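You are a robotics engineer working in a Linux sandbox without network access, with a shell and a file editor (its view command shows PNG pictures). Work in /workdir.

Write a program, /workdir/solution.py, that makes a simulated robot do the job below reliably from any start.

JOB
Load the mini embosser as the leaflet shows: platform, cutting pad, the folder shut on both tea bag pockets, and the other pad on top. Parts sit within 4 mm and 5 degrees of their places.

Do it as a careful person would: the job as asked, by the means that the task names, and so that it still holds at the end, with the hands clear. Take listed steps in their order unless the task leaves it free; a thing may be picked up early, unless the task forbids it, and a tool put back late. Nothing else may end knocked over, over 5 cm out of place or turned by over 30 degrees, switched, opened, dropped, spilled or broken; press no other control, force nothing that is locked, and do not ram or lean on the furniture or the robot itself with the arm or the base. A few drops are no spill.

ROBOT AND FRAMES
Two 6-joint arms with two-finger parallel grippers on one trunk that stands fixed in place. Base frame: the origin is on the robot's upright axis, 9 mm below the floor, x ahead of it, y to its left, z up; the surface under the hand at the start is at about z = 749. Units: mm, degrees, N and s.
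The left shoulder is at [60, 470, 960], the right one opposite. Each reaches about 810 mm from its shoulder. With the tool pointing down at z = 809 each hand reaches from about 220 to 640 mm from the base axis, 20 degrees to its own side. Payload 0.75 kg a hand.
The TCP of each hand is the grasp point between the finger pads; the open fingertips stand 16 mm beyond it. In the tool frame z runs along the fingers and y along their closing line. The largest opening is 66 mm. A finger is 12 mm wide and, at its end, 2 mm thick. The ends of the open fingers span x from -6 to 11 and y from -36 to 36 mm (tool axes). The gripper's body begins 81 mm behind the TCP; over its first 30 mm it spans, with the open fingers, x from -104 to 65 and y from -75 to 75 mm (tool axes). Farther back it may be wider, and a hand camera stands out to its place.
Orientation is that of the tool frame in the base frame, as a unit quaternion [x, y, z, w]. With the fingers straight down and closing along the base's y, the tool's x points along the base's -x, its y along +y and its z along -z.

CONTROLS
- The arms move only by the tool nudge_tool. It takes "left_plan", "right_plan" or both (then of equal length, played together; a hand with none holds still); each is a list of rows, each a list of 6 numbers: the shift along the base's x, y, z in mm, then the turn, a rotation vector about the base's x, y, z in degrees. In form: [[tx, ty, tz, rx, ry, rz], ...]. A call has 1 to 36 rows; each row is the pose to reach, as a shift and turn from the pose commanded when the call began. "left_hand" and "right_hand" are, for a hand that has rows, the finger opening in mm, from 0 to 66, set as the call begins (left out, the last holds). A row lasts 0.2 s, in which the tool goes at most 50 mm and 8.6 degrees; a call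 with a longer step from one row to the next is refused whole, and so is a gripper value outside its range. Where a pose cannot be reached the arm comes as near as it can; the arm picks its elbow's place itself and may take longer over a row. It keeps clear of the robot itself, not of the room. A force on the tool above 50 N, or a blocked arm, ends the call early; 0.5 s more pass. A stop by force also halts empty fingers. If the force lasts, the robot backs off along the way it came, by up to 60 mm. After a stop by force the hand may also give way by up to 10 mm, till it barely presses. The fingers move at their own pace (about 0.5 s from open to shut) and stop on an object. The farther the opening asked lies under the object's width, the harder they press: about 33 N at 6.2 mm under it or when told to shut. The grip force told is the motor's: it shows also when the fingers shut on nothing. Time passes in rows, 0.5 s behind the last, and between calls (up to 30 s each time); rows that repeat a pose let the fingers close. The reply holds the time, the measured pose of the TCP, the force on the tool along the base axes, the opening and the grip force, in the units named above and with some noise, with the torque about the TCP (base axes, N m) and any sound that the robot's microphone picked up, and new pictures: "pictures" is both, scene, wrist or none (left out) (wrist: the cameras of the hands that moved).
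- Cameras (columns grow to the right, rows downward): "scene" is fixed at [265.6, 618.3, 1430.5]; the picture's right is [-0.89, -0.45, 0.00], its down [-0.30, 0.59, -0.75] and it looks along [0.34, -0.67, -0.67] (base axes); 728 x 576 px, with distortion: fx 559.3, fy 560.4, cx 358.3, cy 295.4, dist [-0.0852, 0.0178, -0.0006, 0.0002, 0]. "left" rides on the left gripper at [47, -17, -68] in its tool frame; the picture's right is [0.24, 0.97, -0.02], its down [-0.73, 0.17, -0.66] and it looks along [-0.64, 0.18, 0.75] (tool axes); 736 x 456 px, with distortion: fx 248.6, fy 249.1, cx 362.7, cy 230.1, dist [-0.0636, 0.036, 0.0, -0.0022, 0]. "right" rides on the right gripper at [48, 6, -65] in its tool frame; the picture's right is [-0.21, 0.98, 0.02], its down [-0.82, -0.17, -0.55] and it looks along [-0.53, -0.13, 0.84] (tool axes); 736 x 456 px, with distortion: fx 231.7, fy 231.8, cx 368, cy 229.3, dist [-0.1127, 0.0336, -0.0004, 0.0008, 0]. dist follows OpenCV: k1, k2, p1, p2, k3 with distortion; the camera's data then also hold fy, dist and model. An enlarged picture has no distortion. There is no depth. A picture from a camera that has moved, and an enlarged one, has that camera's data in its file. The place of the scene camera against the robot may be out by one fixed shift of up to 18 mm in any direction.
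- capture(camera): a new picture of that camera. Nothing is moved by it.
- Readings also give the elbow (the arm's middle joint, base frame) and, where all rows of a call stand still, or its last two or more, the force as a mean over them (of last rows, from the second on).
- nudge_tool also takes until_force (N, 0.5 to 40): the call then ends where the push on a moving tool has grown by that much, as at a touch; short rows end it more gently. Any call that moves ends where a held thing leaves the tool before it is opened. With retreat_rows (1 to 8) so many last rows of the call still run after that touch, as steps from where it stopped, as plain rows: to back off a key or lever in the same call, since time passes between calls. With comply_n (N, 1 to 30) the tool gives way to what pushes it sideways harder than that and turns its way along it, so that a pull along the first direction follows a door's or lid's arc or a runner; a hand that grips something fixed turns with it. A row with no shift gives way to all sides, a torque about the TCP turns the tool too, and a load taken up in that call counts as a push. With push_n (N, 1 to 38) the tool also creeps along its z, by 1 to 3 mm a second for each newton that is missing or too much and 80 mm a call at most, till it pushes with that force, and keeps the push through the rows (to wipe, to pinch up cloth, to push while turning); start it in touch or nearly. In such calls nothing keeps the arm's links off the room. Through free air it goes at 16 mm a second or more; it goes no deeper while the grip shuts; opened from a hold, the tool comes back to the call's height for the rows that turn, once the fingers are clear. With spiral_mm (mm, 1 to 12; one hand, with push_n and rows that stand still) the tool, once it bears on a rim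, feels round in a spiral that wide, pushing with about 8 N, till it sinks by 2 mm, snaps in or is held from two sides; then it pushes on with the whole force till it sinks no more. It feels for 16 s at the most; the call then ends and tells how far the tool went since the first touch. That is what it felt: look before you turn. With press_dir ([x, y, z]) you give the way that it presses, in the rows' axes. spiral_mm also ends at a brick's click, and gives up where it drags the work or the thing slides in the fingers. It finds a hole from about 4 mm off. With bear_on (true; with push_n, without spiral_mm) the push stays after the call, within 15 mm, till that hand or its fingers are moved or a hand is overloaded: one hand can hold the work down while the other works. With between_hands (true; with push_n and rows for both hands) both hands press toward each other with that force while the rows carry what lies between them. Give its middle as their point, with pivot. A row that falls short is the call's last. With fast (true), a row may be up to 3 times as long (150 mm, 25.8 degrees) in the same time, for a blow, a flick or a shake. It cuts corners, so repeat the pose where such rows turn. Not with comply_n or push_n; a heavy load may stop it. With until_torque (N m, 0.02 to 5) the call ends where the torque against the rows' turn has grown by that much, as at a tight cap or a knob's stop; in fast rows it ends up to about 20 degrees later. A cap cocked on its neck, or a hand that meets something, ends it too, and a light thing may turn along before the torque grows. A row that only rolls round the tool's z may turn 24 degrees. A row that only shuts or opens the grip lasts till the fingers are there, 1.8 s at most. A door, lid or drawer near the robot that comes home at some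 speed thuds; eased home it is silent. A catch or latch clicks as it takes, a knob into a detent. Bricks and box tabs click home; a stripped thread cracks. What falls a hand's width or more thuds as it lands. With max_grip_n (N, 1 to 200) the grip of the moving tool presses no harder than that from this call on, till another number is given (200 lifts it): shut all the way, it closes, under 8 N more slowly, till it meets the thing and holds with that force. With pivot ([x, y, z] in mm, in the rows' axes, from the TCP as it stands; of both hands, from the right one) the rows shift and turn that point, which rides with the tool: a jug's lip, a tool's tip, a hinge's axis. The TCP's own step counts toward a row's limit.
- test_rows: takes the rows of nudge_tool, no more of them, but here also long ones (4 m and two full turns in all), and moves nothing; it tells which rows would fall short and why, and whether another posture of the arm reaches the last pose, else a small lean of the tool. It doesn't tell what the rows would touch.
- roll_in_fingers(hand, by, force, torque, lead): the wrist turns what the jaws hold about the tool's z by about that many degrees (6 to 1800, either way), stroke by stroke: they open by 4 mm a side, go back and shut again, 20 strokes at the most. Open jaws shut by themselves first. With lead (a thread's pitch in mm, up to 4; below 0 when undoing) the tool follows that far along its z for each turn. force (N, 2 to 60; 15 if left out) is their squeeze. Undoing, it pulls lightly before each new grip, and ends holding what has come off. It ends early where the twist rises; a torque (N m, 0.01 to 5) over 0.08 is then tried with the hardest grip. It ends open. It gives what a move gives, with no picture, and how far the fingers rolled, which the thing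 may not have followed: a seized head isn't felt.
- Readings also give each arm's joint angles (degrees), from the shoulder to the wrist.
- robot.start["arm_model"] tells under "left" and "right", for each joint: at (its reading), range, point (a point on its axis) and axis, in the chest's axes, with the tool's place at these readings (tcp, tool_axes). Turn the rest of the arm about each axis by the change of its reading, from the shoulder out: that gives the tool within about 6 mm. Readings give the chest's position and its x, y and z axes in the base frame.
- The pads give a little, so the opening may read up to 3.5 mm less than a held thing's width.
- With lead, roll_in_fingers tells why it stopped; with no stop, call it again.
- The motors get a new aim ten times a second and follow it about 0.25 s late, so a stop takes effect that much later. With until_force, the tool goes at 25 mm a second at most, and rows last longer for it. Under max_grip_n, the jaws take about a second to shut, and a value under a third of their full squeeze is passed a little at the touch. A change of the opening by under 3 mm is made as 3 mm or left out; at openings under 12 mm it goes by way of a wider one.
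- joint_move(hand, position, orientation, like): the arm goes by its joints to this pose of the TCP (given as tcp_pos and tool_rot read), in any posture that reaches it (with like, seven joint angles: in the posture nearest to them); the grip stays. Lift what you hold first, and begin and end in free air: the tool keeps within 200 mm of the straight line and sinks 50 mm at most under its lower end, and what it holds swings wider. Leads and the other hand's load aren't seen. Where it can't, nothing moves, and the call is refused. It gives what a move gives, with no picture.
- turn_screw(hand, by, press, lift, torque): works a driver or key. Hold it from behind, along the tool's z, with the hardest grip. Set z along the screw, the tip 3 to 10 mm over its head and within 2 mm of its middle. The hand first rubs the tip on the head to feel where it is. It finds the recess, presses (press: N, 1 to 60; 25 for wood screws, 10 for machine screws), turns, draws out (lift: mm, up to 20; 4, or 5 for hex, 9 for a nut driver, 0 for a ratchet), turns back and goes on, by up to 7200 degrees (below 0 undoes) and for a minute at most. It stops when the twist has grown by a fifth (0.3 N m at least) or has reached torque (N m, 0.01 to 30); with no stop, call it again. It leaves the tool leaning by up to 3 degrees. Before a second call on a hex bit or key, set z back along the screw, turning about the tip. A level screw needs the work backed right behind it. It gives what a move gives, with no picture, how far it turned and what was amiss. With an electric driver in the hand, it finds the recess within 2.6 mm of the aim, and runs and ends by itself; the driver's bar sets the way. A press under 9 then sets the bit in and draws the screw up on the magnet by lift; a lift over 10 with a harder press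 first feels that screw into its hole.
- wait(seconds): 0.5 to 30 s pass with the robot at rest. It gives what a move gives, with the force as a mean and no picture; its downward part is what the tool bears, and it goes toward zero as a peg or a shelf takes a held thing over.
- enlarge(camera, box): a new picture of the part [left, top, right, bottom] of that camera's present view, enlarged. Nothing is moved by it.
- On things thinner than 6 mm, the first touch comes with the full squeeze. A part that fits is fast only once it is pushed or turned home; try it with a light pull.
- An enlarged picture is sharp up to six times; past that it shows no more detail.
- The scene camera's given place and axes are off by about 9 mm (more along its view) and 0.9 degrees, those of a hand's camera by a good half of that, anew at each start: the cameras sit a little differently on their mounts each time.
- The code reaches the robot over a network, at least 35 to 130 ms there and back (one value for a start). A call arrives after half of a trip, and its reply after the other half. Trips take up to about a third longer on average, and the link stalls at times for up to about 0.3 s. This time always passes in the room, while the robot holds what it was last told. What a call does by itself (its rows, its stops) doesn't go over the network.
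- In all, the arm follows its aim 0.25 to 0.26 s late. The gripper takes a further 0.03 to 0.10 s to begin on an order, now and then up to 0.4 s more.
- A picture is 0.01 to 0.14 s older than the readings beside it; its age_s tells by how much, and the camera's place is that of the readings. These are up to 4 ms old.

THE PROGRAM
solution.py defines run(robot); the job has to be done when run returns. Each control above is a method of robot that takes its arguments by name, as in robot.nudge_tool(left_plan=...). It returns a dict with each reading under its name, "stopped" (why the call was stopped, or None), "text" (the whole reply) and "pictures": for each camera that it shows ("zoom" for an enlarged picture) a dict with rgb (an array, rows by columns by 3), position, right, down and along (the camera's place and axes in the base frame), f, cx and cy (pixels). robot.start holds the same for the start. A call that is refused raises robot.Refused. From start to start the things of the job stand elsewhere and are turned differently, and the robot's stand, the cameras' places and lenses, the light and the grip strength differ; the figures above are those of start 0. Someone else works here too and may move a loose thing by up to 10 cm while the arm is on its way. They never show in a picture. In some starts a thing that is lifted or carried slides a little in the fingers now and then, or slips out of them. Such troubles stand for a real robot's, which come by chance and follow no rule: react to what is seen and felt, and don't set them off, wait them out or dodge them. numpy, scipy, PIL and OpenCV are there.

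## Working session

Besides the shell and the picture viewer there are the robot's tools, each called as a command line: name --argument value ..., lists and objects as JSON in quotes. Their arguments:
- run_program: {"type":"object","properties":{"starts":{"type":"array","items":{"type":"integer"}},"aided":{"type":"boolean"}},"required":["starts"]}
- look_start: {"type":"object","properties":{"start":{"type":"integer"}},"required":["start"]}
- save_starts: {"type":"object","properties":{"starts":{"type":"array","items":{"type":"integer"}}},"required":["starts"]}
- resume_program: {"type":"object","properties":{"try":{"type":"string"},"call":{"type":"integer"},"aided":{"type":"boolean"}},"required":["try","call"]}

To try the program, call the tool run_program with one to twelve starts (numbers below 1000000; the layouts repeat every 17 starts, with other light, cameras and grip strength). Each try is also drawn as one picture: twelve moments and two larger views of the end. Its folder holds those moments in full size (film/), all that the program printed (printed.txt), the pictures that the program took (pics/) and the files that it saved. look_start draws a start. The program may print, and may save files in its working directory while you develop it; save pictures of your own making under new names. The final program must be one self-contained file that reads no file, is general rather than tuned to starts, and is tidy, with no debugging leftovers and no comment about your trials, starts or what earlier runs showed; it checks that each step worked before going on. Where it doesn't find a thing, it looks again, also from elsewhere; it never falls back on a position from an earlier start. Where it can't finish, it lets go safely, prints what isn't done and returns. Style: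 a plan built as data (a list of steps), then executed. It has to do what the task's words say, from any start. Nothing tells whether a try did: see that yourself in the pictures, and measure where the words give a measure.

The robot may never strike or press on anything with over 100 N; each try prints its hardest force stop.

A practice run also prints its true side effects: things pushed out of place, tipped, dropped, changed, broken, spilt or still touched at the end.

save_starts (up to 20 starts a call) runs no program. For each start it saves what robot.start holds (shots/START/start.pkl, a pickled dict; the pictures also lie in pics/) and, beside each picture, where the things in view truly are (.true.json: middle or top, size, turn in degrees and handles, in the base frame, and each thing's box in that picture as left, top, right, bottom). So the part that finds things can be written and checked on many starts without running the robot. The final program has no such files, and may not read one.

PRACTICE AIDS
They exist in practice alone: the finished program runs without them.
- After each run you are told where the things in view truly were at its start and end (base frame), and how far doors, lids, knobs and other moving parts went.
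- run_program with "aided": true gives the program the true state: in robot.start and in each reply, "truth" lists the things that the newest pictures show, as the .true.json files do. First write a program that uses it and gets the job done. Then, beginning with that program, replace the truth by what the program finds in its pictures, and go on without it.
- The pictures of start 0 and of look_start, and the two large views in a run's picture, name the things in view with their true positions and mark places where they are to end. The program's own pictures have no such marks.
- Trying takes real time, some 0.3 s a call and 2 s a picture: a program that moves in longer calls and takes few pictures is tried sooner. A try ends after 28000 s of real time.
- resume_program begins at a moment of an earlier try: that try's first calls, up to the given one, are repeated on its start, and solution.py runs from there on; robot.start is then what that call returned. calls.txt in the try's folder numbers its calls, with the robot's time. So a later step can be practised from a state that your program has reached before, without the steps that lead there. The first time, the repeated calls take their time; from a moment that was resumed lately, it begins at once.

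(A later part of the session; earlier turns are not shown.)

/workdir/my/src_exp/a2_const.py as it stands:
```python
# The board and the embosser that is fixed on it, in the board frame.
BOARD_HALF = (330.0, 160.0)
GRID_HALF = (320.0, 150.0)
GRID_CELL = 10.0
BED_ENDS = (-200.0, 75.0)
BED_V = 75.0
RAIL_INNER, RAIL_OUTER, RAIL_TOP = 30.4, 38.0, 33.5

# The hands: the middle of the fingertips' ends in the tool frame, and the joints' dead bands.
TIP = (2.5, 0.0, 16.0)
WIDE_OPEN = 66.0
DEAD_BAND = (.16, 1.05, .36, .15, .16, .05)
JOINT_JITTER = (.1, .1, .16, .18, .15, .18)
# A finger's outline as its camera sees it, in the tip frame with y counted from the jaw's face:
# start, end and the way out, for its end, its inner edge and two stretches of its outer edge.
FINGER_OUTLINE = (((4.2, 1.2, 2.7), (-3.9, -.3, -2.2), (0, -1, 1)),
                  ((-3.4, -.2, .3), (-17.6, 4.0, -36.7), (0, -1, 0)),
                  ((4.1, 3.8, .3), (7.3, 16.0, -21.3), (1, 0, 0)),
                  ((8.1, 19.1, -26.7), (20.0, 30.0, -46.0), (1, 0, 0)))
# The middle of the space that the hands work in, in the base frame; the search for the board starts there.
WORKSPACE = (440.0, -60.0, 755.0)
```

```bash
cd /workdir && cat src/j_carry.py
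```

```text
# ---------------------------------------------------------------- laying a part that is held by its edges

class Grip(NamedTuple):
    """How the right hand takes a part by its long edges and lets it go again."""
    along: float        # from the part's middle toward the wrist
    depth: float        # of the fingers' heels under its top
    leans: tuple
    before: float       # the openings to come with, to hold with and to let go with
    shut: float
    after: float
    force: float        # the least squeeze that shows it held
    sag: float          # of its ends, when it hangs in the fingers
    drop: float         # how high it is let go at the least
    rolls: tuple        # how far it may be tipped toward the robot then
    throw: tuple        # how far it glides on, along and across, and turns as it falls flat
    askew: tuple = (0, -4, 4)       # how far the hand may be tipped against it when taking it
    aside: tuple = (0,)     # and how far off its middle, so that the closing jaws push it over


GRIPS = {PLATFORM: Grip(7, 7.5, (42, 30, 15), WIDE_OPEN, 50, WIDE_OPEN, 10, 4, 1, (0, 4, 8, 12), (-.4, -.3, 0),
                        (0, 4, -4, 8, -8)),
         PAD: Grip(4, 11, (42, 30), WIDE_OPEN, 57.2, WIDE_OPEN, .8, 10, 5, (0, 4, 8, 12, 16), (-.9, -.2, 0)),
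         POCKET: Grip(2, 6, (35, 42, 27, 20, 10), 54, 42.2, 47, 0, 0, 7, (30, 34), (-.2, 2.8, .3), (0, 6, -6), (0, 4, 8))}
CLEARANCE = 2.5     # of the fingers' heels over what lies under a part as it is let go
PRESS = 3.0         # how far under a surface the fingers aim to rest on it
BACK_OFF = pose((0, 0, -23))
SQUASH = 4.5        # the most that the jaws read under the width of a part that they hold


def grasp(grip, lean):
    """The tip's pose in the part's frame."""
    return tip_pose((grip.along * lean / grip.leans[0], 0, -grip.depth), 0, lean) @ inv(pose(HEEL))


def tipped(kind, frame, roll):
    """A part's pose tipped up about its near edge."""
    return frame @ pose((0, -kind.width / 2, 0), rot((roll, 0, 0))) @ pose((0, kind.width / 2, 0))


def overlap(kind, frame, other_kind, other, margin):
    points = carry(inv(other) @ frame, lattice(kind.length / 2, kind.width / 2, 2))[..., :2]
    return bool((np.abs(points) < (other_kind.length / 2 + margin, other_kind.width / 2 + margin)).all(-1).any())


def way_to_stack(kind, lying, end):
    """A part's poses from the board: lifted, level beside the embosser, and over its end."""
    grip = GRIPS[kind]
    aside = (165, 0) if lying[0, 3] > 150 and lying[1, 3] > 20 else (25, -105)
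    height = grip.drop + grip.sag + 8
    return shifted(lying, z=20 + grip.sag), shifted(levelled(end), *aside, height), shifted(end, 8, z=height)


def choose_way(bench, kind, lying, place):
    """The grasp, the tip's pose for it and where the part is let go.

    If no grasp serves at both ends, that is a free spot on the board where it can be taken anew.
    None if it cannot be taken at all.
    """
    arm, grip = bench.right, GRIPS[kind]

    def fits(tip, rise):
        return bench.fits(arm, tip) and arm.posture(shifted(tip, z=rise)) is not None

    def is_free(spot):
        others = [(other, frame) for other, frames in bench.loose.items() for frame in frames
                  if other is not kind or norm(between(frame, lying)[:2]) > 30]
        return not any(overlap(kind, spot, other, frame, 10) for other, frame in others + bench.stands if frame is not spot)

    short = place @ inv(flat(*grip.throw[:2], 0, grip.throw[2]))
    direct = [(lean, tipped(kind, short, roll)) for roll, lean in product(grip.rolls, grip.leans)]
    spots = [frame for other, frame in bench.stands if other is kind]
    spots += [flat(u, v, kind.thickness) for u, v in ((255, 80), (55, -25), (-120, -55), (135, -70), (255, 120))]
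    by_a_spot = [(lean, spot) for spot in spots if is_free(spot) for lean in (0, -12)]
    for askew, aside, (lean, end) in (way for ends in (direct, by_a_spot) for way in product(grip.askew, grip.aside, ends)):
        held = grasp(grip, lean)
        first = lying @ pose(held[:3, 3] + (0, aside, 0), rot((askew, 0, 0)) @ held[:3, :3])
        if bench.grazes_embosser(first, grip.before):
            continue
        if (lean <= 0 or abs(yaw_of(lying)) < 100) and fits(first, 35) and fits(end @ held, grip.drop + 10):
            if lean <= 0 or arm.can_pass(first, *(stop @ held for stop in way_to_stack(kind, lying, end))):
                return held, first, end
    return None


def seen_again(views, kind, frame):
    """A part's pose bettered by these views, the last of which has to show it still there."""
    loose = 3 * (tilt_of(frame) > 4)
    by_all, agreement = fit_part(views, kind, frame, (1.5, 1.5, 2.5, loose, loose, 1.5, 1), (12, 7, 4, 3))
    for guess in (by_all, frame) if agreement > .6 else (frame,):
        now, score = fit_part(views[-1:], kind, guess, (3, 3, .7, 0, 0, 3, 1), edges=2)
        if score > .5 and guess is by_all and norm(between(guess, now)) < 1.5:
            return by_all
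    if score < .5:
        raise Trouble(f"the {kind.name} is no longer where it was")
    del views[:-1]
    return now


def holds(arm, kind):
    return kind.width - SQUASH < arm.opening < kind.width + 2 and abs(arm.squeeze) >= GRIPS[kind].force


def check_grip(arm, kind):
    if not holds(arm, kind):
        raise Trouble(f"the fingers do not hold the {kind.name}")


def take(bench, kind, lying, views, held, first):
    """Grips a part, looking at it again on the way down; gives the grasp as it came out, the last view and the part in it."""
    arm, grip = bench.right, GRIPS[kind]
    aim = inv(lying) @ first
    opening = min(grip.before + 2 * abs(aim[1, 3]), WIDE_OPEN)
    bench.travel(arm, shifted(first, z=35), grip=opening)
    for height in (grip.depth + 16, grip.depth + 5):
        arm.move(shifted(lying @ aim, z=height), step=10)
        if height < grip.depth + 10:
            arm.settle(shifted(lying @ aim, z=height), (2, 1, 2))
        view = arm.look()
        if views:
            views.append(view)
            lying = seen_again(views, kind, lying)
    goal = lying @ aim
    floor = bench.floor_under(kind, lying, goal)
    goal = shifted(goal, z=max(0, floor - carry(goal, HEEL)[2]))
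    arm.move(goal, step=5)
    for overrun in (1.2, 1.2, 3, 3, 3):
        arm.settle(goal, (2, 1, .7), tries=4)
        arm.jaws(grip.shut)
        if holds(arm, kind) and arm.opening > grip.shut - overrun:
            break
        arm.jaws(opening)
    if arm.opening < grip.shut - .7:
        arm.jaws(arm.opening)       # else the jaws would open again by their least step
    check_grip(arm, kind)
    bench.holder = arm, shifted(arm.tip, z=grip.depth + 1), kind.width - SQUASH
    return shifted(held, *between(aim, inv(lying) @ arm.tip)[:3] * (1, 0, 1)), (view, lying)


def in_hand(arm, view, kind, held, seen):
    """The grasp as the view shows it, after any slide in the fingers."""
    check_grip(arm, kind)
    slid = slid_by(kind, *seen, view, view.tip @ inv(held)) if kind.opacity == 1 else 0.0
    if slid is None and kind is POCKET:
        raise Trouble("the pocket is not in the hand")
    return shifted(held, -(slid or 0.0))


def lay(bench, step, lying=None):
    """Brings a part to its place, from the board or from where it lies amiss on the stack."""
    arm, kind, grip, views = bench.right, step.kind, GRIPS[step.kind], []
    if lying is None:
        lying, views = bench.find(arm, kind)
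    for _ in range(3):
        way = choose_way(bench, kind, lying, step.place)
        if way is not None or not views:
            break
        drag_clear(bench, kind, lying)
        lying, views = bench.find(arm, kind)
    if way is None and views:
        raise Trouble(f"the {kind.name} lies where it cannot be taken")
    if way is None:
        return slide(bench, step, lying)
    (held, seen), end = take(bench, kind, lying, views, *way[:2]), way[2]
    onto_stack = bench.near_embosser(end)
    lifted, beside, over = way_to_stack(kind, arm.tip @ inv(held), end)
    if not views:
        arm.move(shifted(arm.tip, z=6 + grip.sag), step=6)
    elif onto_stack:
        for stop in (lifted, beside):
            held = in_hand(arm, arm.move(stop @ held, step=15, look=True), kind, held, seen)
        arm.move(over @ held, step=12)
    else:
        height = bench.highest(lying, end, kind.length / 2 + 20) + kind.thickness + grip.sag + 8
        held = in_hand(arm, arm.move(shifted(arm.tip, z=height - lying[2, 3]), step=15, look=True), kind, held, seen)
        arm.swing(shifted(end @ held, z=height - end[2, 3]))
    goal = shifted(end @ held, z=max(grip.drop, CLEARANCE - carry(held, HEEL)[2] - kind.thickness))
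    arm.move(shifted(goal, z=7), step=10)
    arm.settle(shifted(goal, z=7), (2, .8, 2), tries=4)
    slid = between(held, in_hand(arm, arm.look(), kind, held, seen))
    goal = moved(goal, slid * (norm(slid) > 1))
    arm.move(goal, step=5)
    arm.settle(goal, tries=4, spare=1)
    arm.jaws(grip.after)
    bench.holder = None
    arm.draw_back(8, -tilt_of(end) / 2, 25)
    if not onto_stack:
        bench.loose[kind][0] = end
        lay(bench, step)


def drag(bench, arm, lying, place):
    """Slides a flat part to a place with the fingertips resting on it. A slight turn is left as it is."""
    yaws = (-45, -30, -60, 0, 30, 55) if arm is bench.right else (180, 150, 210, 120)
    if abs(yaw_of(inv(lying) @ place)) < 2.5:
        place = pose(place[:3, 3], lying[:3, :3])
    holds = (tip_pose((0, 0, 0), yaw - yaw_of(place) + yaw_of(inv(lying) @ place) / 2, lean) @ inv(pose(HEEL))
             for yaw, lean in product(yaws, (30, 42)))
    hold = first_of(hold for hold in holds if all(bench.fits(arm, end @ hold) for end in (lying, place)))
    bench.travel(arm, shifted(lying @ hold @ BACK_OFF, z=5), grip=12)
    arm.move(shifted(lying @ hold, z=5), step=8)
    arm.settle(shifted(lying @ hold, z=5), (3, 3, 1.2))
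    above = arm.tip
    for deeper in (0, 1.5, 3):
        arm.press(shifted(lying @ hold, z=-PRESS - deeper))
        if carry(arm.tip, HEEL)[2] < lying[2, 3] + .6:
            break
    touched = shifted(arm.tip, *between(arm.tip, above)[:2] / 2)
    goal = aim = shifted(place @ inv(lying) @ touched, z=-PRESS - deeper)
    for attempt in range(6):
        arm.press(aim)
        miss = between(arm.tip, goal)[:2]
        if norm(miss) < 1 + .15 * attempt:
            break
        aim = shifted(aim, *.6 * miss)
    arm.move(shifted(arm.tip, z=6), shifted(arm.tip @ BACK_OFF, z=5), step=6)


def slide(bench, step, lying):
    drag(bench, bench.right, lying, step.place)


def drag_clear(bench, kind, lying):
    """Slides a part that cannot be taken away from the embosser, or else toward the hand's side of the board."""
    spot = lying[:2, 3]
    away = spot - (np.clip(spot[0], *BED_ENDS), BED_V)
    if norm(away) > 130 or spot[1] > BED_V:
        away = np.subtract((220, 60) if spot[1] > BED_V else (120, -50), spot)
    goal = shifted(levelled(lying, kind.thickness if tilt_of(lying) > 6 else None), *35 * unit(away))
    drag(bench, bench.right, levelled(lying), goal)
    bench.loose[kind][0] = goal


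def square_up(bench, step):
    """Lines the layers up between the jaws: the near finger comes in from the side, then the far one comes down.

    The platform's play between the rails is used to bring the pockets nearer to the middle.
    """
    arm, edge, across = bench.right, PLATFORM.width / 2 + .7, offsets_when_squared(bench)[:, 1]
    platform = bench.bed @ shifted(PLATFORM_PLACE, v=np.clip(-(across.min() + across.max()) / 3, -1, 1))

    def way(along, least_roll, lean):
        depth = least_roll / 3 - 1.7
        heels = ((16, -1, -edge - 9, 25), (16, -1, -edge - 9, -1.5), (16, -1, -edge, -1.5),
                 (least_roll, 1, WIDE_OPEN - edge, depth), (least_roll, 1, WIDE_OPEN / 2, depth))
        return [platform @ tip_pose((along, v, z), 0, lean, roll) @ inv(shifted(pose(HEEL), v=side * WIDE_OPEN / 2))
                for roll, side, v, z in heels]

    choice = first_of(choice for choice in product((0, 15, 30), (0, 4, 8), (42, 50)) if arm.can_pass(*way(*choice)))
    above, beside, touching, astride, centred = way(*choice)
    bench.travel(arm, above, grip=WIDE_OPEN, look=True)
    arm.move(beside, step=8)
    arm.settle(beside, (3, 1, 1), tries=4)
    arm.move(touching, astride, centred, step=3, turn=2.5)
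    arm.settle(centred, (3, .7, 1))
    arm.jaws(PLATFORM.width + .2 + choice[1] / 4)       # jaws that are rolled would pinch the stack
    arm.jaws(WIDE_OPEN)
    arm.draw_back(8, -choice[1] / 2, 30)
```

```bash
cd /workdir && cat src/k_folder.py && cat src/a2_const.py
```

```text
# ---------------------------------------------------------------- the folder

# The right hand's pose when it pinches the flap, seen from the hinge with y along the flap.
FLAP_PINCH = turned((-90, 0, 0)) @ tip_pose((30, 2, 36), 0, 47)
PINCH_Y = 11.0          # how far toward the hinge the left hand takes the base
PINCHED = .45          # the least opening that the jaws read with half of the folder between them
PINCH_SLIP = 5.0        # how far the base slides out of the fingers as they turn it into their line
# The hinge's way (y, z, x) as the folder is laid. The rail bends the hanging base back; then the base's free edge
# comes down on top of the pad, whose edge it would otherwise push along.
HINGE_WAY = ((-21, 25, 8), (-30, 48, 6), (-14, 56, 4), (8, 50, 3), (18, 46, 2), (26, 41, 1), (30, 33, 0), (29, 14, 0))


def check_pinch(arm):
    if not PINCHED < arm.opening < 3:
        raise Trouble(f"the {arm.side} hand does not hold the folder")


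def steady_folder(bench):
    """Draws the folder well onto its sticks if it teeters on their ends, and leaves its left end standing out."""
    for _ in range(3):
        folder, _ = bench.find(bench.left, FOLDER)
        hinge = carry(folder, HINGE)[1] - STICK_CORNER[1]
        overhang = STICK_CORNER[0] - min(carry(folder, (end * FOLDER.length / 2, PINCH_Y, 0))[0] for end in (-1, 1))
        if (hinge > 20 and overhang > 17) or tilt_of(folder) > 8 or folder[2, 3] < 8:
            break
        drag(bench, bench.left, levelled(folder), shifted(levelled(folder), min(overhang - 21, 0), max(35 - hinge, 0)))
    bench.park(bench.left)


def scoop(bench, folder, views):
    """Pinches the base's left end with the left hand and lifts it; gives the tip's pose in the folder's frame."""
    arm, opening = bench.left, 24
    end, yaw = (1, -30) if abs(yaw_of(folder)) > 90 else (-1, 160)

    def at(inward, up, lean=56):
        axes = (levelled(folder) @ tip_pose((0, 0, 0), yaw, lean) @ flat(0, 0, 0, 90))[:3, :3]
        point = carry(folder, (end * (FOLDER.length / 2 - inward), PINCH_Y, 0)) + (0, 0, up)
        return pose(point - axes[:, 1] * opening / 2, axes)

    views.append(bench.travel(arm, at(-10, 45), grip=opening, look=True))
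    folder = seen_again(views, FOLDER, folder)
    arm.move(at(-10, 2))
    arm.settle(at(-10, 2), (3, 2, 2))
    arm.move(at(-10, -10), step=5)
    arm.settle(at(-10, -10), (3, 2, 1), tries=4)
    arm.move(at(9, -10), step=4)
    arm.jaws(0)
    bench.holder = arm, at(15, 2, 65), PINCHED
    x, y, _ = carry(inv(levelled(folder)), arm.tip[:3, 3])
    arm.move(at(15, 35, 65), at(20, 75, 65), step=8)
    check_pinch(arm)
    return tip_pose((x + end * PINCH_SLIP, y, -1), yaw, 90) @ flat(0, 0, 0, 90)


def hand_over(bench, held):
    """Passes the folder from the left hand, which has its base, to the right, which takes its flap."""
    left, right = bench.left, bench.right
    if held[0, 3] < 0:
        offers = [pose((u, -115, 65)) @ turned((0, 7, 0), (65, 0, 0)) for u in (-90, -60, -120)]
    else:
        offers = [pose((u, -80, 90)) @ turned((0, 0, -90), (0, -80, 0)) for u in (-110, -80, -140)]
    pinch, back = pose(HINGE) @ FLAP_PINCH, pose((0, 0, -55))
    offers = [offer for offer in offers if all(arm.posture(offer @ tip @ way) is not None
                                               for arm, tip in ((left, held), (right, pinch)) for way in (np.eye(4), back))]
    if not offers:
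        raise Trouble("the hands cannot meet")
    goal = offers[0] @ held
    left.swing(goal, goal[2, 3] + 15, look=True)
    left.settle(goal, (3, 3, 3))
    check_pinch(left)
    goal = left.tip @ inv(held) @ pinch
    right.swing(goal @ back @ back, 130, grip=40)
    right.move(goal @ back, look=True)
    right.move(goal, step=15)
    right.settle(goal, (1.5, 1.5, 1.5))
    right.jaws(0)
    check_pinch(right)
    left.jaws(30)
    bench.holder = right, flap_hold(flat(-120, -70, 14), -20), PINCHED
    left.draw_back(*left.tip[:3, :3] @ back[:3, 3])


def flap_hold(folder, roll, y=HINGE[1], z=HINGE[2], x=0.0, pinch=FLAP_PINCH):
    """The right tip's pose on the upright flap, with the hinge at that point of the folder's frame."""
    return folder @ pose((x, y, z), rot((90 + roll, 0, 0))) @ pinch


def measure_pinch(bench):
    """Shows the folder to the left hand's camera; gives the right tip's pose on the flap."""
    left, right = bench.left, bench.right
    shows = (flap_hold(flat(u, v, 80), roll) for roll, v, u in product((-45, -35), (-100, -120, -140), (-60, -40)))
    shown = first_of(show for show in shows if right.can_pass(shifted(show, z=45), show))
    left.draw_back(-70, 0, 40)
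    if norm(between(right.tip, shown)[3:]) > 45:
        right.draw_back(50, 0, 150 - right.tip[2, 3])
        right.swing(shifted(shown, z=45))
    right.move(shown, look=True)
    views = []
    for roll in (30, 12):
        check_pinch(right)
        guess = right.tip @ inv(pose(HINGE) @ FLAP_PINCH)
        views.append(bench.look_at(left, guess[:3, 3], 30, (roll, roll - 10, roll - 20)))
        folder, score = fit_part(views, FOLDER, guess, (6, 6, 1, 3, 1, 5, 0), (22, 14, 8, 5, 3))
        if score > .65:
            guess = guess @ levelled(inv(guess) @ folder, 0)
            break
    left.draw_back(-100, 20, 30)
    bench.park(left)
    return inv(guess @ pose(HINGE)) @ right.tip


def lay_folder(bench, step):
    """Lays the folder's base on the stack and leaves the flap upright, where the hinge's friction holds it.

    At the end of its reach the hand has to let the flap go leaning, and then nudges it up by its top.
    """
    arm = bench.right
    roll = first_of(roll for roll in range(3, 20) if arm.posture(flap_hold(step.place, roll, 33, 25)) is not None)
    leaning = roll > 6
    place = shifted(step.place, v=-2.5 * leaning)
    bench.park(arm)
    hand_over(bench, scoop(bench, *bench.find(bench.left, FOLDER)))
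    pinch = measure_pinch(bench)

    def at(*hinge):
        return flap_hold(place, roll, *hinge, pinch=pinch)

    arm.swing(at(-140, 50, 15))
    arm.move(at(-60, 25, 8))
    check_pinch(arm)
    arm.move(*(at(*hinge) for hinge in HINGE_WAY[:3]), step=8)
    arm.settle(at(*HINGE_WAY[2]), (3, 3, 1.5), tries=2)
    arm.move(*(at(*hinge) for hinge in HINGE_WAY[3:]), step=6, look=True)
    arm.settle(at(HINGE[1], 12), (2, 1.2, 2), tries=3)
    arm.move(at(HINGE[1], 4), step=4)
    arm.settle(at(HINGE[1], 4), (1.5, 1, .7), tries=3, spare=2)
    check_pinch(arm)
    arm.jaws(16)
    bench.holder, bench.flap_up = None, True
    if leaning:
        arm.move(*(place @ tip_pose((5, HINGE[1] + y, z), 0, 47, roll + 14) for y, z in ((2 - roll, 54), (4, 58))), step=3, turn=3)
    arm.draw_back(37, -roll / 2, 34)


def shut_flap(bench, step):
    """Leads the flap down between the open fingers.

    The far finger pushes its top edge. The near finger's end backs it lower down, as the stiff hinge would
    otherwise drag the slippery folder along. At last the flap's edge glides down that finger.
    """
    arm, folder, gap = bench.right, bench.bed @ bench.laid[FOLDER][0], 16

    def arc(along, twist, most_roll, lean):
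        backed = FLAP.width + 2.3 - (gap - FLAP.thickness * np.cos(np.radians(twist))) / np.sin(np.radians(twist))
        heels = [(83.5, 46, twist)]
        heels += [(angle, radius, min(90 - angle + twist, most_roll))
                  for angle, radius in ((89, backed), (78, backed), (66, backed), (55, 38))]
        heels += [(40, 42, min(50, most_roll)), (22, 45, 42), (12, 50, 40), (7, 54, 40), (5.5, 59, 40), (6, 68, 40)]
        poses = [folder @ tip_pose(carry(flap_pose(np.eye(4), angle), (along, radius - 28.5, 0)), 0, lean, roll)
                 @ inv(shifted(pose(HEEL), v=-gap / 2)) for angle, radius, roll in heels]
        return [shifted(poses[0], z=35), *poses]

    arcs = (arc(along, twist, most_roll, lean)
            for most_roll, along, twist, lean in product((55, 45), (-16, -4, 8), (28, 34, 40), (40, 30, 48, 20)))
    above, astride, *down = first_of(arc for arc in arcs if arm.can_pass(*arc))
    bench.travel(arm, above, grip=44, look=True)
    arm.settle(above, (3, 2, 3))
    arm.move(astride, step=8)
    arm.settle(astride, (3, 1, 1.5), tries=2)
    for opening in (30, 22, gap):
        arm.jaws(opening)
    arm.move(*down[:-3], step=4, turn=4)
    arm.settle(down[-4], (4, 3, 1), tries=2)
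    arm.move(*down[-3:], step=2.5)
    bench.flap_up = False
    arm.draw_back(10, -20, 40)

# The board and the plan of the embosser on it, in the board frame.
BOARD_HALF = (330.0, 160.0)
GRID_HALF = (320.0, 150.0)
GRID_CELL = 10.0
BED_ENDS = (-200.0, 75.0)
BED_V = 75.0
STACK_U = 15.0
RAIL_INNER, RAIL_OUTER, RAIL_TOP = 30.4, 38.0, 33.5
COVER_LIP = (-62.7, BED_V, 62.0)
# The embosser's bed, housing and crank as boxes, each by its lowest and its highest corner.
EMBOSSER = (((-200, 37, 0), (75, 113, 33.5)), ((-115, 25, 0), (-55, 125, 98)), ((-130, -25, 50), (-72, 25, 80)))
STICK_CORNER = (-284.0, -146.0)     # the near left corner of the sticks that bear the folder
LEAFLET = ((-330, 215, 0), (290, 400, 260))
STAND = ((-300, -600, 0), (173, 600, 840))      # the robot's own, in the base frame

# The hands: the middle of the fingertips' ends in the tool frame, and the joints' dead bands.
TIP = (2.5, 0.0, 16.0)
HEEL = (-5.6, 0.0, .15)     # in the tip frame: the fingers' lowest corner while the hand leans
WIDE_OPEN = 66.0
DEAD_BAND = (.16, 1.05, .36, .15, .16, .05)
JOINT_JITTER = (.1, .1, .16, .18, .15, .18)
# What stands out farthest from the hand, in the tip frame: a bracket, the camera, the jaws' rail.
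HAND = [(x, side * y, z) for side in (-1, 1)
        for x, y, z in ((-104, 25, -116), (-60, 25, -97), (65, 35, -70), *product((-25, 25), (75,), (-97, -113)))]
# How a finger widens from its end, with y counted from the jaw's face.
FINGER_BACK = ((0, 4, 0), (-8, 16, -21), (7, 16, -21), (-15, 30, -46), (20, 30, -46))
# A finger's outline as its camera sees it, in the tip frame with y counted from the jaw's face:
# start, end and the way out, for its end, its inner edge and two stretches of its outer edge.
FINGER_OUTLINE = (((4.2, 1.2, 2.7), (-3.9, -.3, -2.2), (0, -1, 1)),
                  ((-3.4, -.2, .3), (-17.6, 4.0, -36.7), (0, -1, 0)),
                  ((4.1, 3.8, .3), (7.3, 16.0, -21.3), (1, 0, 0)),
                  ((8.1, 19.1, -26.7), (20.0, 30.0, -46.0), (1, 0, 0)))
# The middle of the space that the hands work in, in the base frame; the search for the board starts there.
WORKSPACE = (440.0, -60.0, 755.0)
```

```bash
cd /workdir && cat src/h_parts.py
```

```text
# ---------------------------------------------------------------- finding the parts

class Kind(NamedTuple):
    """A flat part. Its pose is that of the middle of its top, with x along its length."""
    name: str
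    length: float
    width: float
    thickness: float
    corner: float       # how much of each edge is lost to its corners
    shade: tuple        # the range of its brightness, as the log of a multiple of the board's
    opacity: float = 1.0
    sense: int = 0      # 1 if it is always brighter than what lies round it
    green: bool = False
    bends: bool = False


PLATFORM = Kind("platform", 146, 58, 13.5, 3, (.15, 3))
PAD = Kind("cutting pad", 146, 58, 3, 7, (0, .5), .45, bends=True)
FOLDER = Kind("folder", 132, 57.4, 2, 2, (.45, 3), .9, sense=1)
FLAP = Kind("flap", 132, 56, 2, 2, (0, 3), .4)
POCKET = Kind("pocket", 58, 44, 1, 2, (-1, 3), green=True, bends=True)
HINGE = (0.0, 27.8, 1.0)


def flap_pose(folder, angle):
    """The flap's inner face when it stands open by that angle."""
    return folder @ pose(HINGE, rot((180 - angle, 0, 0))) @ pose((0, 28.5, -1))


def outline(kind, frame, eye, bow=0.0):
    """Probes round a part as seen from the eye: its far, near, right and left edge."""
    eye, probes = carry(inv(frame), eye), []
    half = np.array([kind.length, kind.width, 0]) / 2
    for out in np.array([(0, 1, 0), (0, -1, 0), (1, 0, 0), (-1, 0, 0)]):
        along = np.abs(out[[1, 0, 2]]) * half
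        edge = stroke(out * half - along, out * half + along, out, 3.5, kind.corner)
        if (eye - out * half) @ out > 0:
            edge[::1 if kind.thickness < 5 else 2, :, 2] -= kind.thickness
        edge[..., 2] -= kind.bends * bow * np.abs(edge[..., 0] / half[0]) ** 1.6
        probes.append(edge)
    return [carry(frame, edge) for edge in probes]


def fit_part(views, kind, frame, doubt, reaches=(7, 4, 3), edges=3, faint=0):
    """A part's pose fitted to at least so many of its edges, and how well they bear it out, from 0 to 1.

    The doubt is that of its shift and turn in its own axes, and of its bow. So many faint edges do not count.
    A green part is first fitted by its colour, as its print has edges too.
    """
    def probes(step, view):
        return np.vstack(outline(kind, frame @ moved(np.eye(4), step[:6]), view.frame[:3, 3], step[6]))

    step, doubt = np.zeros(7), np.maximum(doubt, .01)
    if kind.green:
        step, reaches = fit_edges([view.tinted() for view in views], probes, step, doubt, (18, 12, 8, 5, 3), 1, .05)[0], (3, 3)
    step, _, met, seen = fit_edges(views, probes, step, doubt, reaches, kind.sense)
    ends = np.cumsum([len(edge) for edge in outline(kind, frame, frame[:3, 3])])[:-1]
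    shares = sorted(hits.sum() / tries.sum() for hits, tries in zip(np.split(met, ends), np.split(seen, ends))
                    if tries.sum() > 5)[faint:]
    return frame @ moved(np.eye(4), step[:6]), (shares[0] + np.mean(shares)) / 2 if len(shares) >= edges else 0.0


class Chart:
    """Several views laid together on a level plane: edge directions, and colours against the board's."""

    CELL = 2.0

    def __init__(self, views, middle, half):
        self.corner = np.array([middle[0] - half[0], middle[1] - half[1], middle[2]])
        total = count = 0
        for view in views:
            fine, valid = view.from_above(pose(middle), *half, self.CELL / 2)
            plain = cv2.morphologyEx(np.log(fine + 12), cv2.MORPH_OPEN, np.ones((4, 4), np.uint8), anchor=(1, 1))
            plain = cv2.GaussianBlur(np.roll(plain, (1, 1), (0, 1)), (0, 0), 1.3)[::2, ::2]
            valid = cv2.erode(valid.astype(np.uint8), np.ones((9, 9), np.uint8))[::2, ::2, None]
            down, right = np.gradient(plain, axis=(0, 1))
            twice = ((right + 1j * down) ** 2).mean(2)
            twice /= np.abs(twice) + .022 ** 2
            total = total + np.dstack([twice.real, twice.imag, plain - view.ground()]) * valid
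            count = count + valid.astype(np.float32)
        mean = (total / np.maximum(count, 1)).astype(np.float32)
        self.edges, self.colour, self.valid = mean[..., :2], mean[..., 2:], count[..., 0] > 0

    def matches(self, kind):
        """Where the colour is the part's."""
        shade = self.colour.mean(2)
        green = self.colour[..., 1] - self.colour[..., 0] > .25
        return (shade > kind.shade[0]) & (shade < kind.shade[1]) & (green == kind.green)

    def candidates(self, kind, count):
        """The likeliest level poses of a part."""
        size = int(np.hypot(kind.length, kind.width) / 2 / self.CELL) + 2
        grid = lattice(size * self.CELL, size * self.CELL, self.CELL)[..., :2]
        colour = np.where(self.valid, self.matches(kind), .5).astype(np.float32)
        yaws, scores = np.arange(-90, 90, 3), []
        for yaw in yaws:
            x, y = np.moveaxis(np.abs(grid @ rot((0, 0, yaw))[:2, :2]) - (kind.length / 2, kind.width / 2), 2, 0)
            facing = self.edges @ rot((0, 0, 2 * yaw))[:2, 0].astype(np.float32)
            terms = [(np.where(self.valid, np.maximum(sign * facing, 0) ** 2, .2).astype(np.float32),
                      np.exp(-.5 * (across / 1.3) ** 2) * (along < -kind.corner))
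                     for sign, across, along in ((1, x, y), (-1, y, x))] + [(colour, (x < -2) & (y < -2))]
            scores.append(np.prod([cv2.filter2D(image, -1, (mask / mask.sum()).astype(np.float32))
                                   for image, mask in terms], 0))
        best, turn = np.max(scores, 0) * self.valid, np.argmax(scores, 0)
        for _ in range(count):
            row, col = np.unravel_index(best.argmax(), best.shape)
            yield flat(*(self.corner + np.array([col, row, 0]) * self.CELL), yaws[turn[row, col]])
            cv2.circle(best, (int(col), int(row)), int(.3 * kind.width / self.CELL), 0, -1)


def surface(views, frame, half_x, half_y):
    """A patch's brightness against the board's, its greenness, and how much print it bears."""
    found = []
    for view in views:
        colours, valid = view.from_above(frame, half_x, half_y, .8)
        if valid.mean() > .6:
            colours = np.log(colours + 12) - view.ground()
            grey = cv2.blur(colours.mean(2), (2, 2))
            ink = cv2.morphologyEx(grey, cv2.MORPH_BLACKHAT, np.ones((1, 9), np.uint8))
            found.append((np.median(grey[valid]), np.median((colours[..., 1] - colours[..., 0])[valid]),
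                          np.percentile(ink[valid], 70)))
    return np.median(found, 0) if found else np.full(3, np.nan)


def end_contrast(views, kind, frame):
    """By how much a part is brighter or greener than what lies beyond the less distinct of its ends."""
    steps = []
    for way in (frame, frame @ flat(0, 0, 0, 180)):
        inner, outer = (surface(views, way @ pose((kind.length / 2 + side, 0, 0)), 3, kind.width / 2 - 8) for side in (-5, 5))
        steps.append((inner - outer)[:2].max())
    return np.nan_to_num(steps, nan=1.0).min()


def flap_contrast(views, folder, angle):
    """How plainly the flap's free edges show where they would be at that angle, from 0 to 1."""
    steps = [0.0]
    for view in views:
        far, _, right, left = outline(FLAP, flap_pose(folder, angle), view.frame[:3, 3])
        slopes, _, _, seen = edge_profiles(view, np.vstack([far, right, left]), 3)
        steps += list(np.minimum(norm(slopes.sum(1) / 4)[seen] / .25, 1))
    return float(np.mean(steps))


def identify(views, kind, frame):
    """The pose turned the right way round if what lies there looks like that part, or None.

    The platform's title and the folder's flap are on the +y side, a pocket's notch is at its +x end.
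    """
    shade, green, _ = surface(views, frame, kind.length / 2 - 4, kind.width / 2 - 4)
    if not kind.shade[0] < shade < kind.shade[1] or (green > .25) != kind.green:
        return None
    ways = sorted((frame, frame @ flat(0, 0, 0, 180)), key=lambda way: abs(yaw_of(way)))
    if kind is POCKET:
        signs = [-surface(views, way @ pose((22, 0, 0)), 4, 14)[1] for way in ways]
        return ways[np.argmax(signs)] if np.ptp(signs) > .15 else None
    titles = [surface(views, way @ pose((0, 15.5, 0)), 54, 4)[2] for way in ways]
    if (np.ptp(titles) > .07) != (kind is PLATFORM):
        return None
    if kind is FOLDER:
        flaps = [flap_contrast(views, way, 180) for way in ways]
        return ways[np.argmax(flaps)] if np.ptp(flaps) > .15 else None
    return ways[np.argmax(titles)] if kind is PLATFORM else ways[0]


def confirm(views, kind, guess):
    """The pose of a part that lies about there, level or tipped, with its edges' score; or None."""
    edges = 3 if len(views) > 1 else 4
    frame, score = fit_part(views, kind, guess, (4, 4, 5, 0, 0, 4, 1), (9, 5, 3), edges)
    if kind.green:
        other, other_score = fit_part(views, kind, frame, (4, 4, 6, 2, 8, 4, .3), edges=edges)
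        if tilt_of(other) > 6 and other_score > score - .1:
            frame, score = other, other_score
    if score < .75:
        for tip in ((0, 0, 0), (22, 0, 0), (-22, 0, 0), (0, 14, 0), (0, -14, 0)):
            other, better = fit_part(views, kind, guess @ pose((0, 0, norm(tip) / 2), rot(tip)),
                                     (8, 8, 8, 8, 8, 5, 1), (14, 9, 5, 3), edges)
            if better > score + .12:
                frame, score = other, better - .1
    score *= min(end_contrast(views, kind, frame) / .15, 1)
    frame = identify(views, kind, frame) if score > .6 and frame[2, 3] > kind.thickness - 5 else None
    return None if frame is None else (frame, score)


def search(views, kind, middle, half, levels):
    """The poses of all parts of a kind that show in a region at about these heights, the surest first."""
    guesses = (guess for level in levels for guess in Chart(views, (*middle, level), half).candidates(kind, 4))
    frames = []
    for frame, _ in sorted(filter(None, (confirm(views, kind, guess) for guess in guesses)), key=lambda pair: -pair[1]):
        if all(norm(frame[:2, 3] - other[:2, 3]) > .6 * kind.width for other in frames):
            frames.append(frame)
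    return frames


def beyond(kind, points):
    """How far points of a part's frame lie outside it."""
    return (np.abs(points[..., :2]) - (kind.length / 2, kind.width / 2)).max(-1)


def best_match(image, grid, weights):
    """The shift and turn at which weights(points) gather most from an image over the grid, and how much."""
    best = (np.eye(4), 0.0)
    for yaw in np.arange(-15, 15.1, .75):
        score = cv2.filter2D(image.astype(np.float32), -1, weights(grid @ rot((0, 0, yaw))).astype(np.float32),
                             borderType=cv2.BORDER_CONSTANT)
        if score.max() > best[1]:
            best = (flat(*grid.reshape(-1, 3)[score.argmax()], yaw), float(score.max()))
    return best


def new_layer(before, after, kind, place, pockets=()):
    """The pose of a pale layer that was laid near its place between two views from one spot, or None.

    What is overexposed in the first view may be brighter than it shows. Pockets may hide much of the layer.
    """
    half, cell = (kind.length / 2 + 30, kind.width / 2 + 24), .5
    (old, was_seen), (new, is_seen) = (view.from_above(place, *half, cell, ()) for view in (before, after))
    was_white, is_white = (cv2.dilate(image, np.ones((3, 3), np.uint8)) > 248 for image in (old, new))
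    old, new = (cv2.GaussianBlur(image, (0, 0), 1.2) for image in (old, new))
    valid = cv2.erode((was_seen & is_seen).astype(np.uint8), np.ones((7, 7), np.uint8)).astype(bool)
    grid = lattice(*half, cell)
    for pocket in pockets:
        valid &= beyond(POCKET, carry(inv(pocket) @ place, grid)) > 1.5
    core = valid & (beyond(kind, grid) < (-1 if pockets else -8))
    if core.sum() < 1000:
        return None
    plain, telling = core & ~(was_white | is_white).all(-1), core & ~(was_white & is_white).all(-1)
    old *= np.median(((new + 12) / (old + 12))[valid & (beyond(kind, grid) > 8)], 0)
    veiled = old * (1 - kind.opacity)
    veiled += np.median((new - veiled)[plain if plain.sum() > 200 and kind.opacity < .8 else core], 0)
    models = (np.where(was_white, np.maximum(model, new), model).clip(0, 255) for model in (old, veiled))
    bare, covered = (norm(np.log((new + 12) / (model + 12))) / np.sqrt(3) for model in models)

    def weights(points):
        mask = np.clip(.5 - beyond(kind, points) / cell, 0, 1)
        return mask / mask.sum()

    step, score = best_match((bare - covered) / (bare + covered + .04) * valid, grid, weights)
    return place @ step if score > .11 * max(telling.sum() / core.sum(), .4) else None


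def change(before, after, plane, half_x, half_y):
    """How much the colours differ over a good part of a patch between two views from one spot."""
    (old, was_seen), (new, is_seen) = (view.from_above(plane, half_x, half_y, .8) for view in (before, after))
    step = np.abs(np.log((new + 12) / (old + 12)) - after.ground() + before.ground()).mean(2) * (was_seen & is_seen)
    return float(np.percentile(cv2.morphologyEx(step, cv2.MORPH_OPEN, np.ones((3, 3), np.uint8)), 80))


def greenness(view, plane, half, cell):
    colours, valid = view.from_above(plane, *half, cell, ())
    return cv2.GaussianBlur(np.log((colours[..., 1] + 12) / (colours[..., 0] + 12)), (0, 0), 1.2), valid


def against_rim(outside, cell, inner, rim):
    """Weights that set a shape against its rim, from how far each point lies outside it and which points count."""
    inner, rim = np.clip(.5 - outside / cell, 0, 1) * inner, np.clip(.5 + outside / cell, 0, 1) * rim
    return inner / inner.sum() - rim / rim.sum()


def see_bed(view, guess):
    """How the embosser stands against its plan, from the lip of its green cover and from its rails; or None.

    The guess stays unless the view plainly shows otherwise. The lip's far end does not count: the flap may veil it.
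    """
    half, cell, lip, end = (45, 85), .5, pose(COVER_LIP), BED_ENDS[1]
    green, valid = greenness(view, guess @ lip, half, cell)

    def weights(points):
        front, side = points[..., 0], -points[..., 1] - RAIL_OUTER
        along, corner = (abs(front) < 4) & (abs(side + 30) < 30), (abs(side) < 8) & (abs(front + 3) < 2.5)
        return (2 * against_rim(front, cell, along, along) + against_rim(side, cell, corner, corner)) / 3

    step, score = best_match((green - np.median(green)).clip(0, .25) * valid, lattice(*half, cell), weights)
    if score < .14:
        return None
    rails = [stroke((-35, BED_V + side * RAIL_OUTER, RAIL_TOP), (end, BED_V + side * RAIL_OUTER, RAIL_TOP), (0, side, 0))
             for side in (-1, 1)]

    def bed(shift):
        return guess @ lip @ flat(step[0, 3], shift[0], 0, shift[1]) @ inv(lip)

    starts = [(0, 0)] * bool(abs(step[1, 3]) < 4) + [(step[1, 3], yaw_of(step) + turn) for turn in (0, -2, 2)]
    for start in starts:
        shift, _, met, _ = fit_edges([view], lambda shift, _: carry(bed(shift), np.vstack(rails)), start, (2, 1.5),
                                     (6, 4, 3), 1, .15)
        miss = between(*(frame @ pose((STACK_U, BED_V, 0)) for frame in (guess, bed(shift))))[[0, 1, 5]] * (.6, 1, 1)
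        if met[:len(rails[0])].mean() > .7:
            return bed(shift) if norm(miss) > 1.7 else guess
    return guess @ lip @ step @ inv(lip) if norm(step[:2, 3]) > 6 else guess


def veiled_pockets(view, place, pockets):
    """How pockets that lay round a place have since been shifted together, and how green they still show."""
    half, cell = (100, 56), .5
    grid, (green, valid) = lattice(*half, cell), greenness(view, place, half, cell)
    low, high = np.percentile(green[beyond(FOLDER, grid) < 0], (20, 80))

    def weights(points):
        near = [carry(inv(pocket) @ place, points) for pocket in pockets]
        outside = np.min([beyond(POCKET, own) for own in near], 0)
        notched = np.any([(own[..., 0] > 8) & (beyond(POCKET, own) < 0) for own in near], 0)
        return against_rim(outside, cell, ~notched, outside < 4)

    step, score = best_match((green.clip(low, high) - low) * valid, grid, weights)
    return place @ step @ inv(place), score


def pattern(view, frame, half_x, half_y):
    """The fine pattern on a patch, at two points to the millimetre."""
    colours, valid = view.from_above(frame, half_x, half_y, .5, ())
    colours = np.log(colours + 12)
    return (cv2.GaussianBlur(colours, (0, 0), 2) - cv2.GaussianBlur(colours, (0, 0), 8)) * valid[..., None]


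def slid_by(kind, before, was, after, guess):
    """How far along its length a printed part lies from a guess, by its pattern in an earlier view; or None."""
    half = kind.width / 2 - 7
    scores = cv2.matchTemplate(pattern(after, guess, 36, half + 3), pattern(before, was, 22, half), cv2.TM_CCORR_NORMED)
    return scores.max(0).argmax() / 2 - 14 if scores.max() > .55 else None
```

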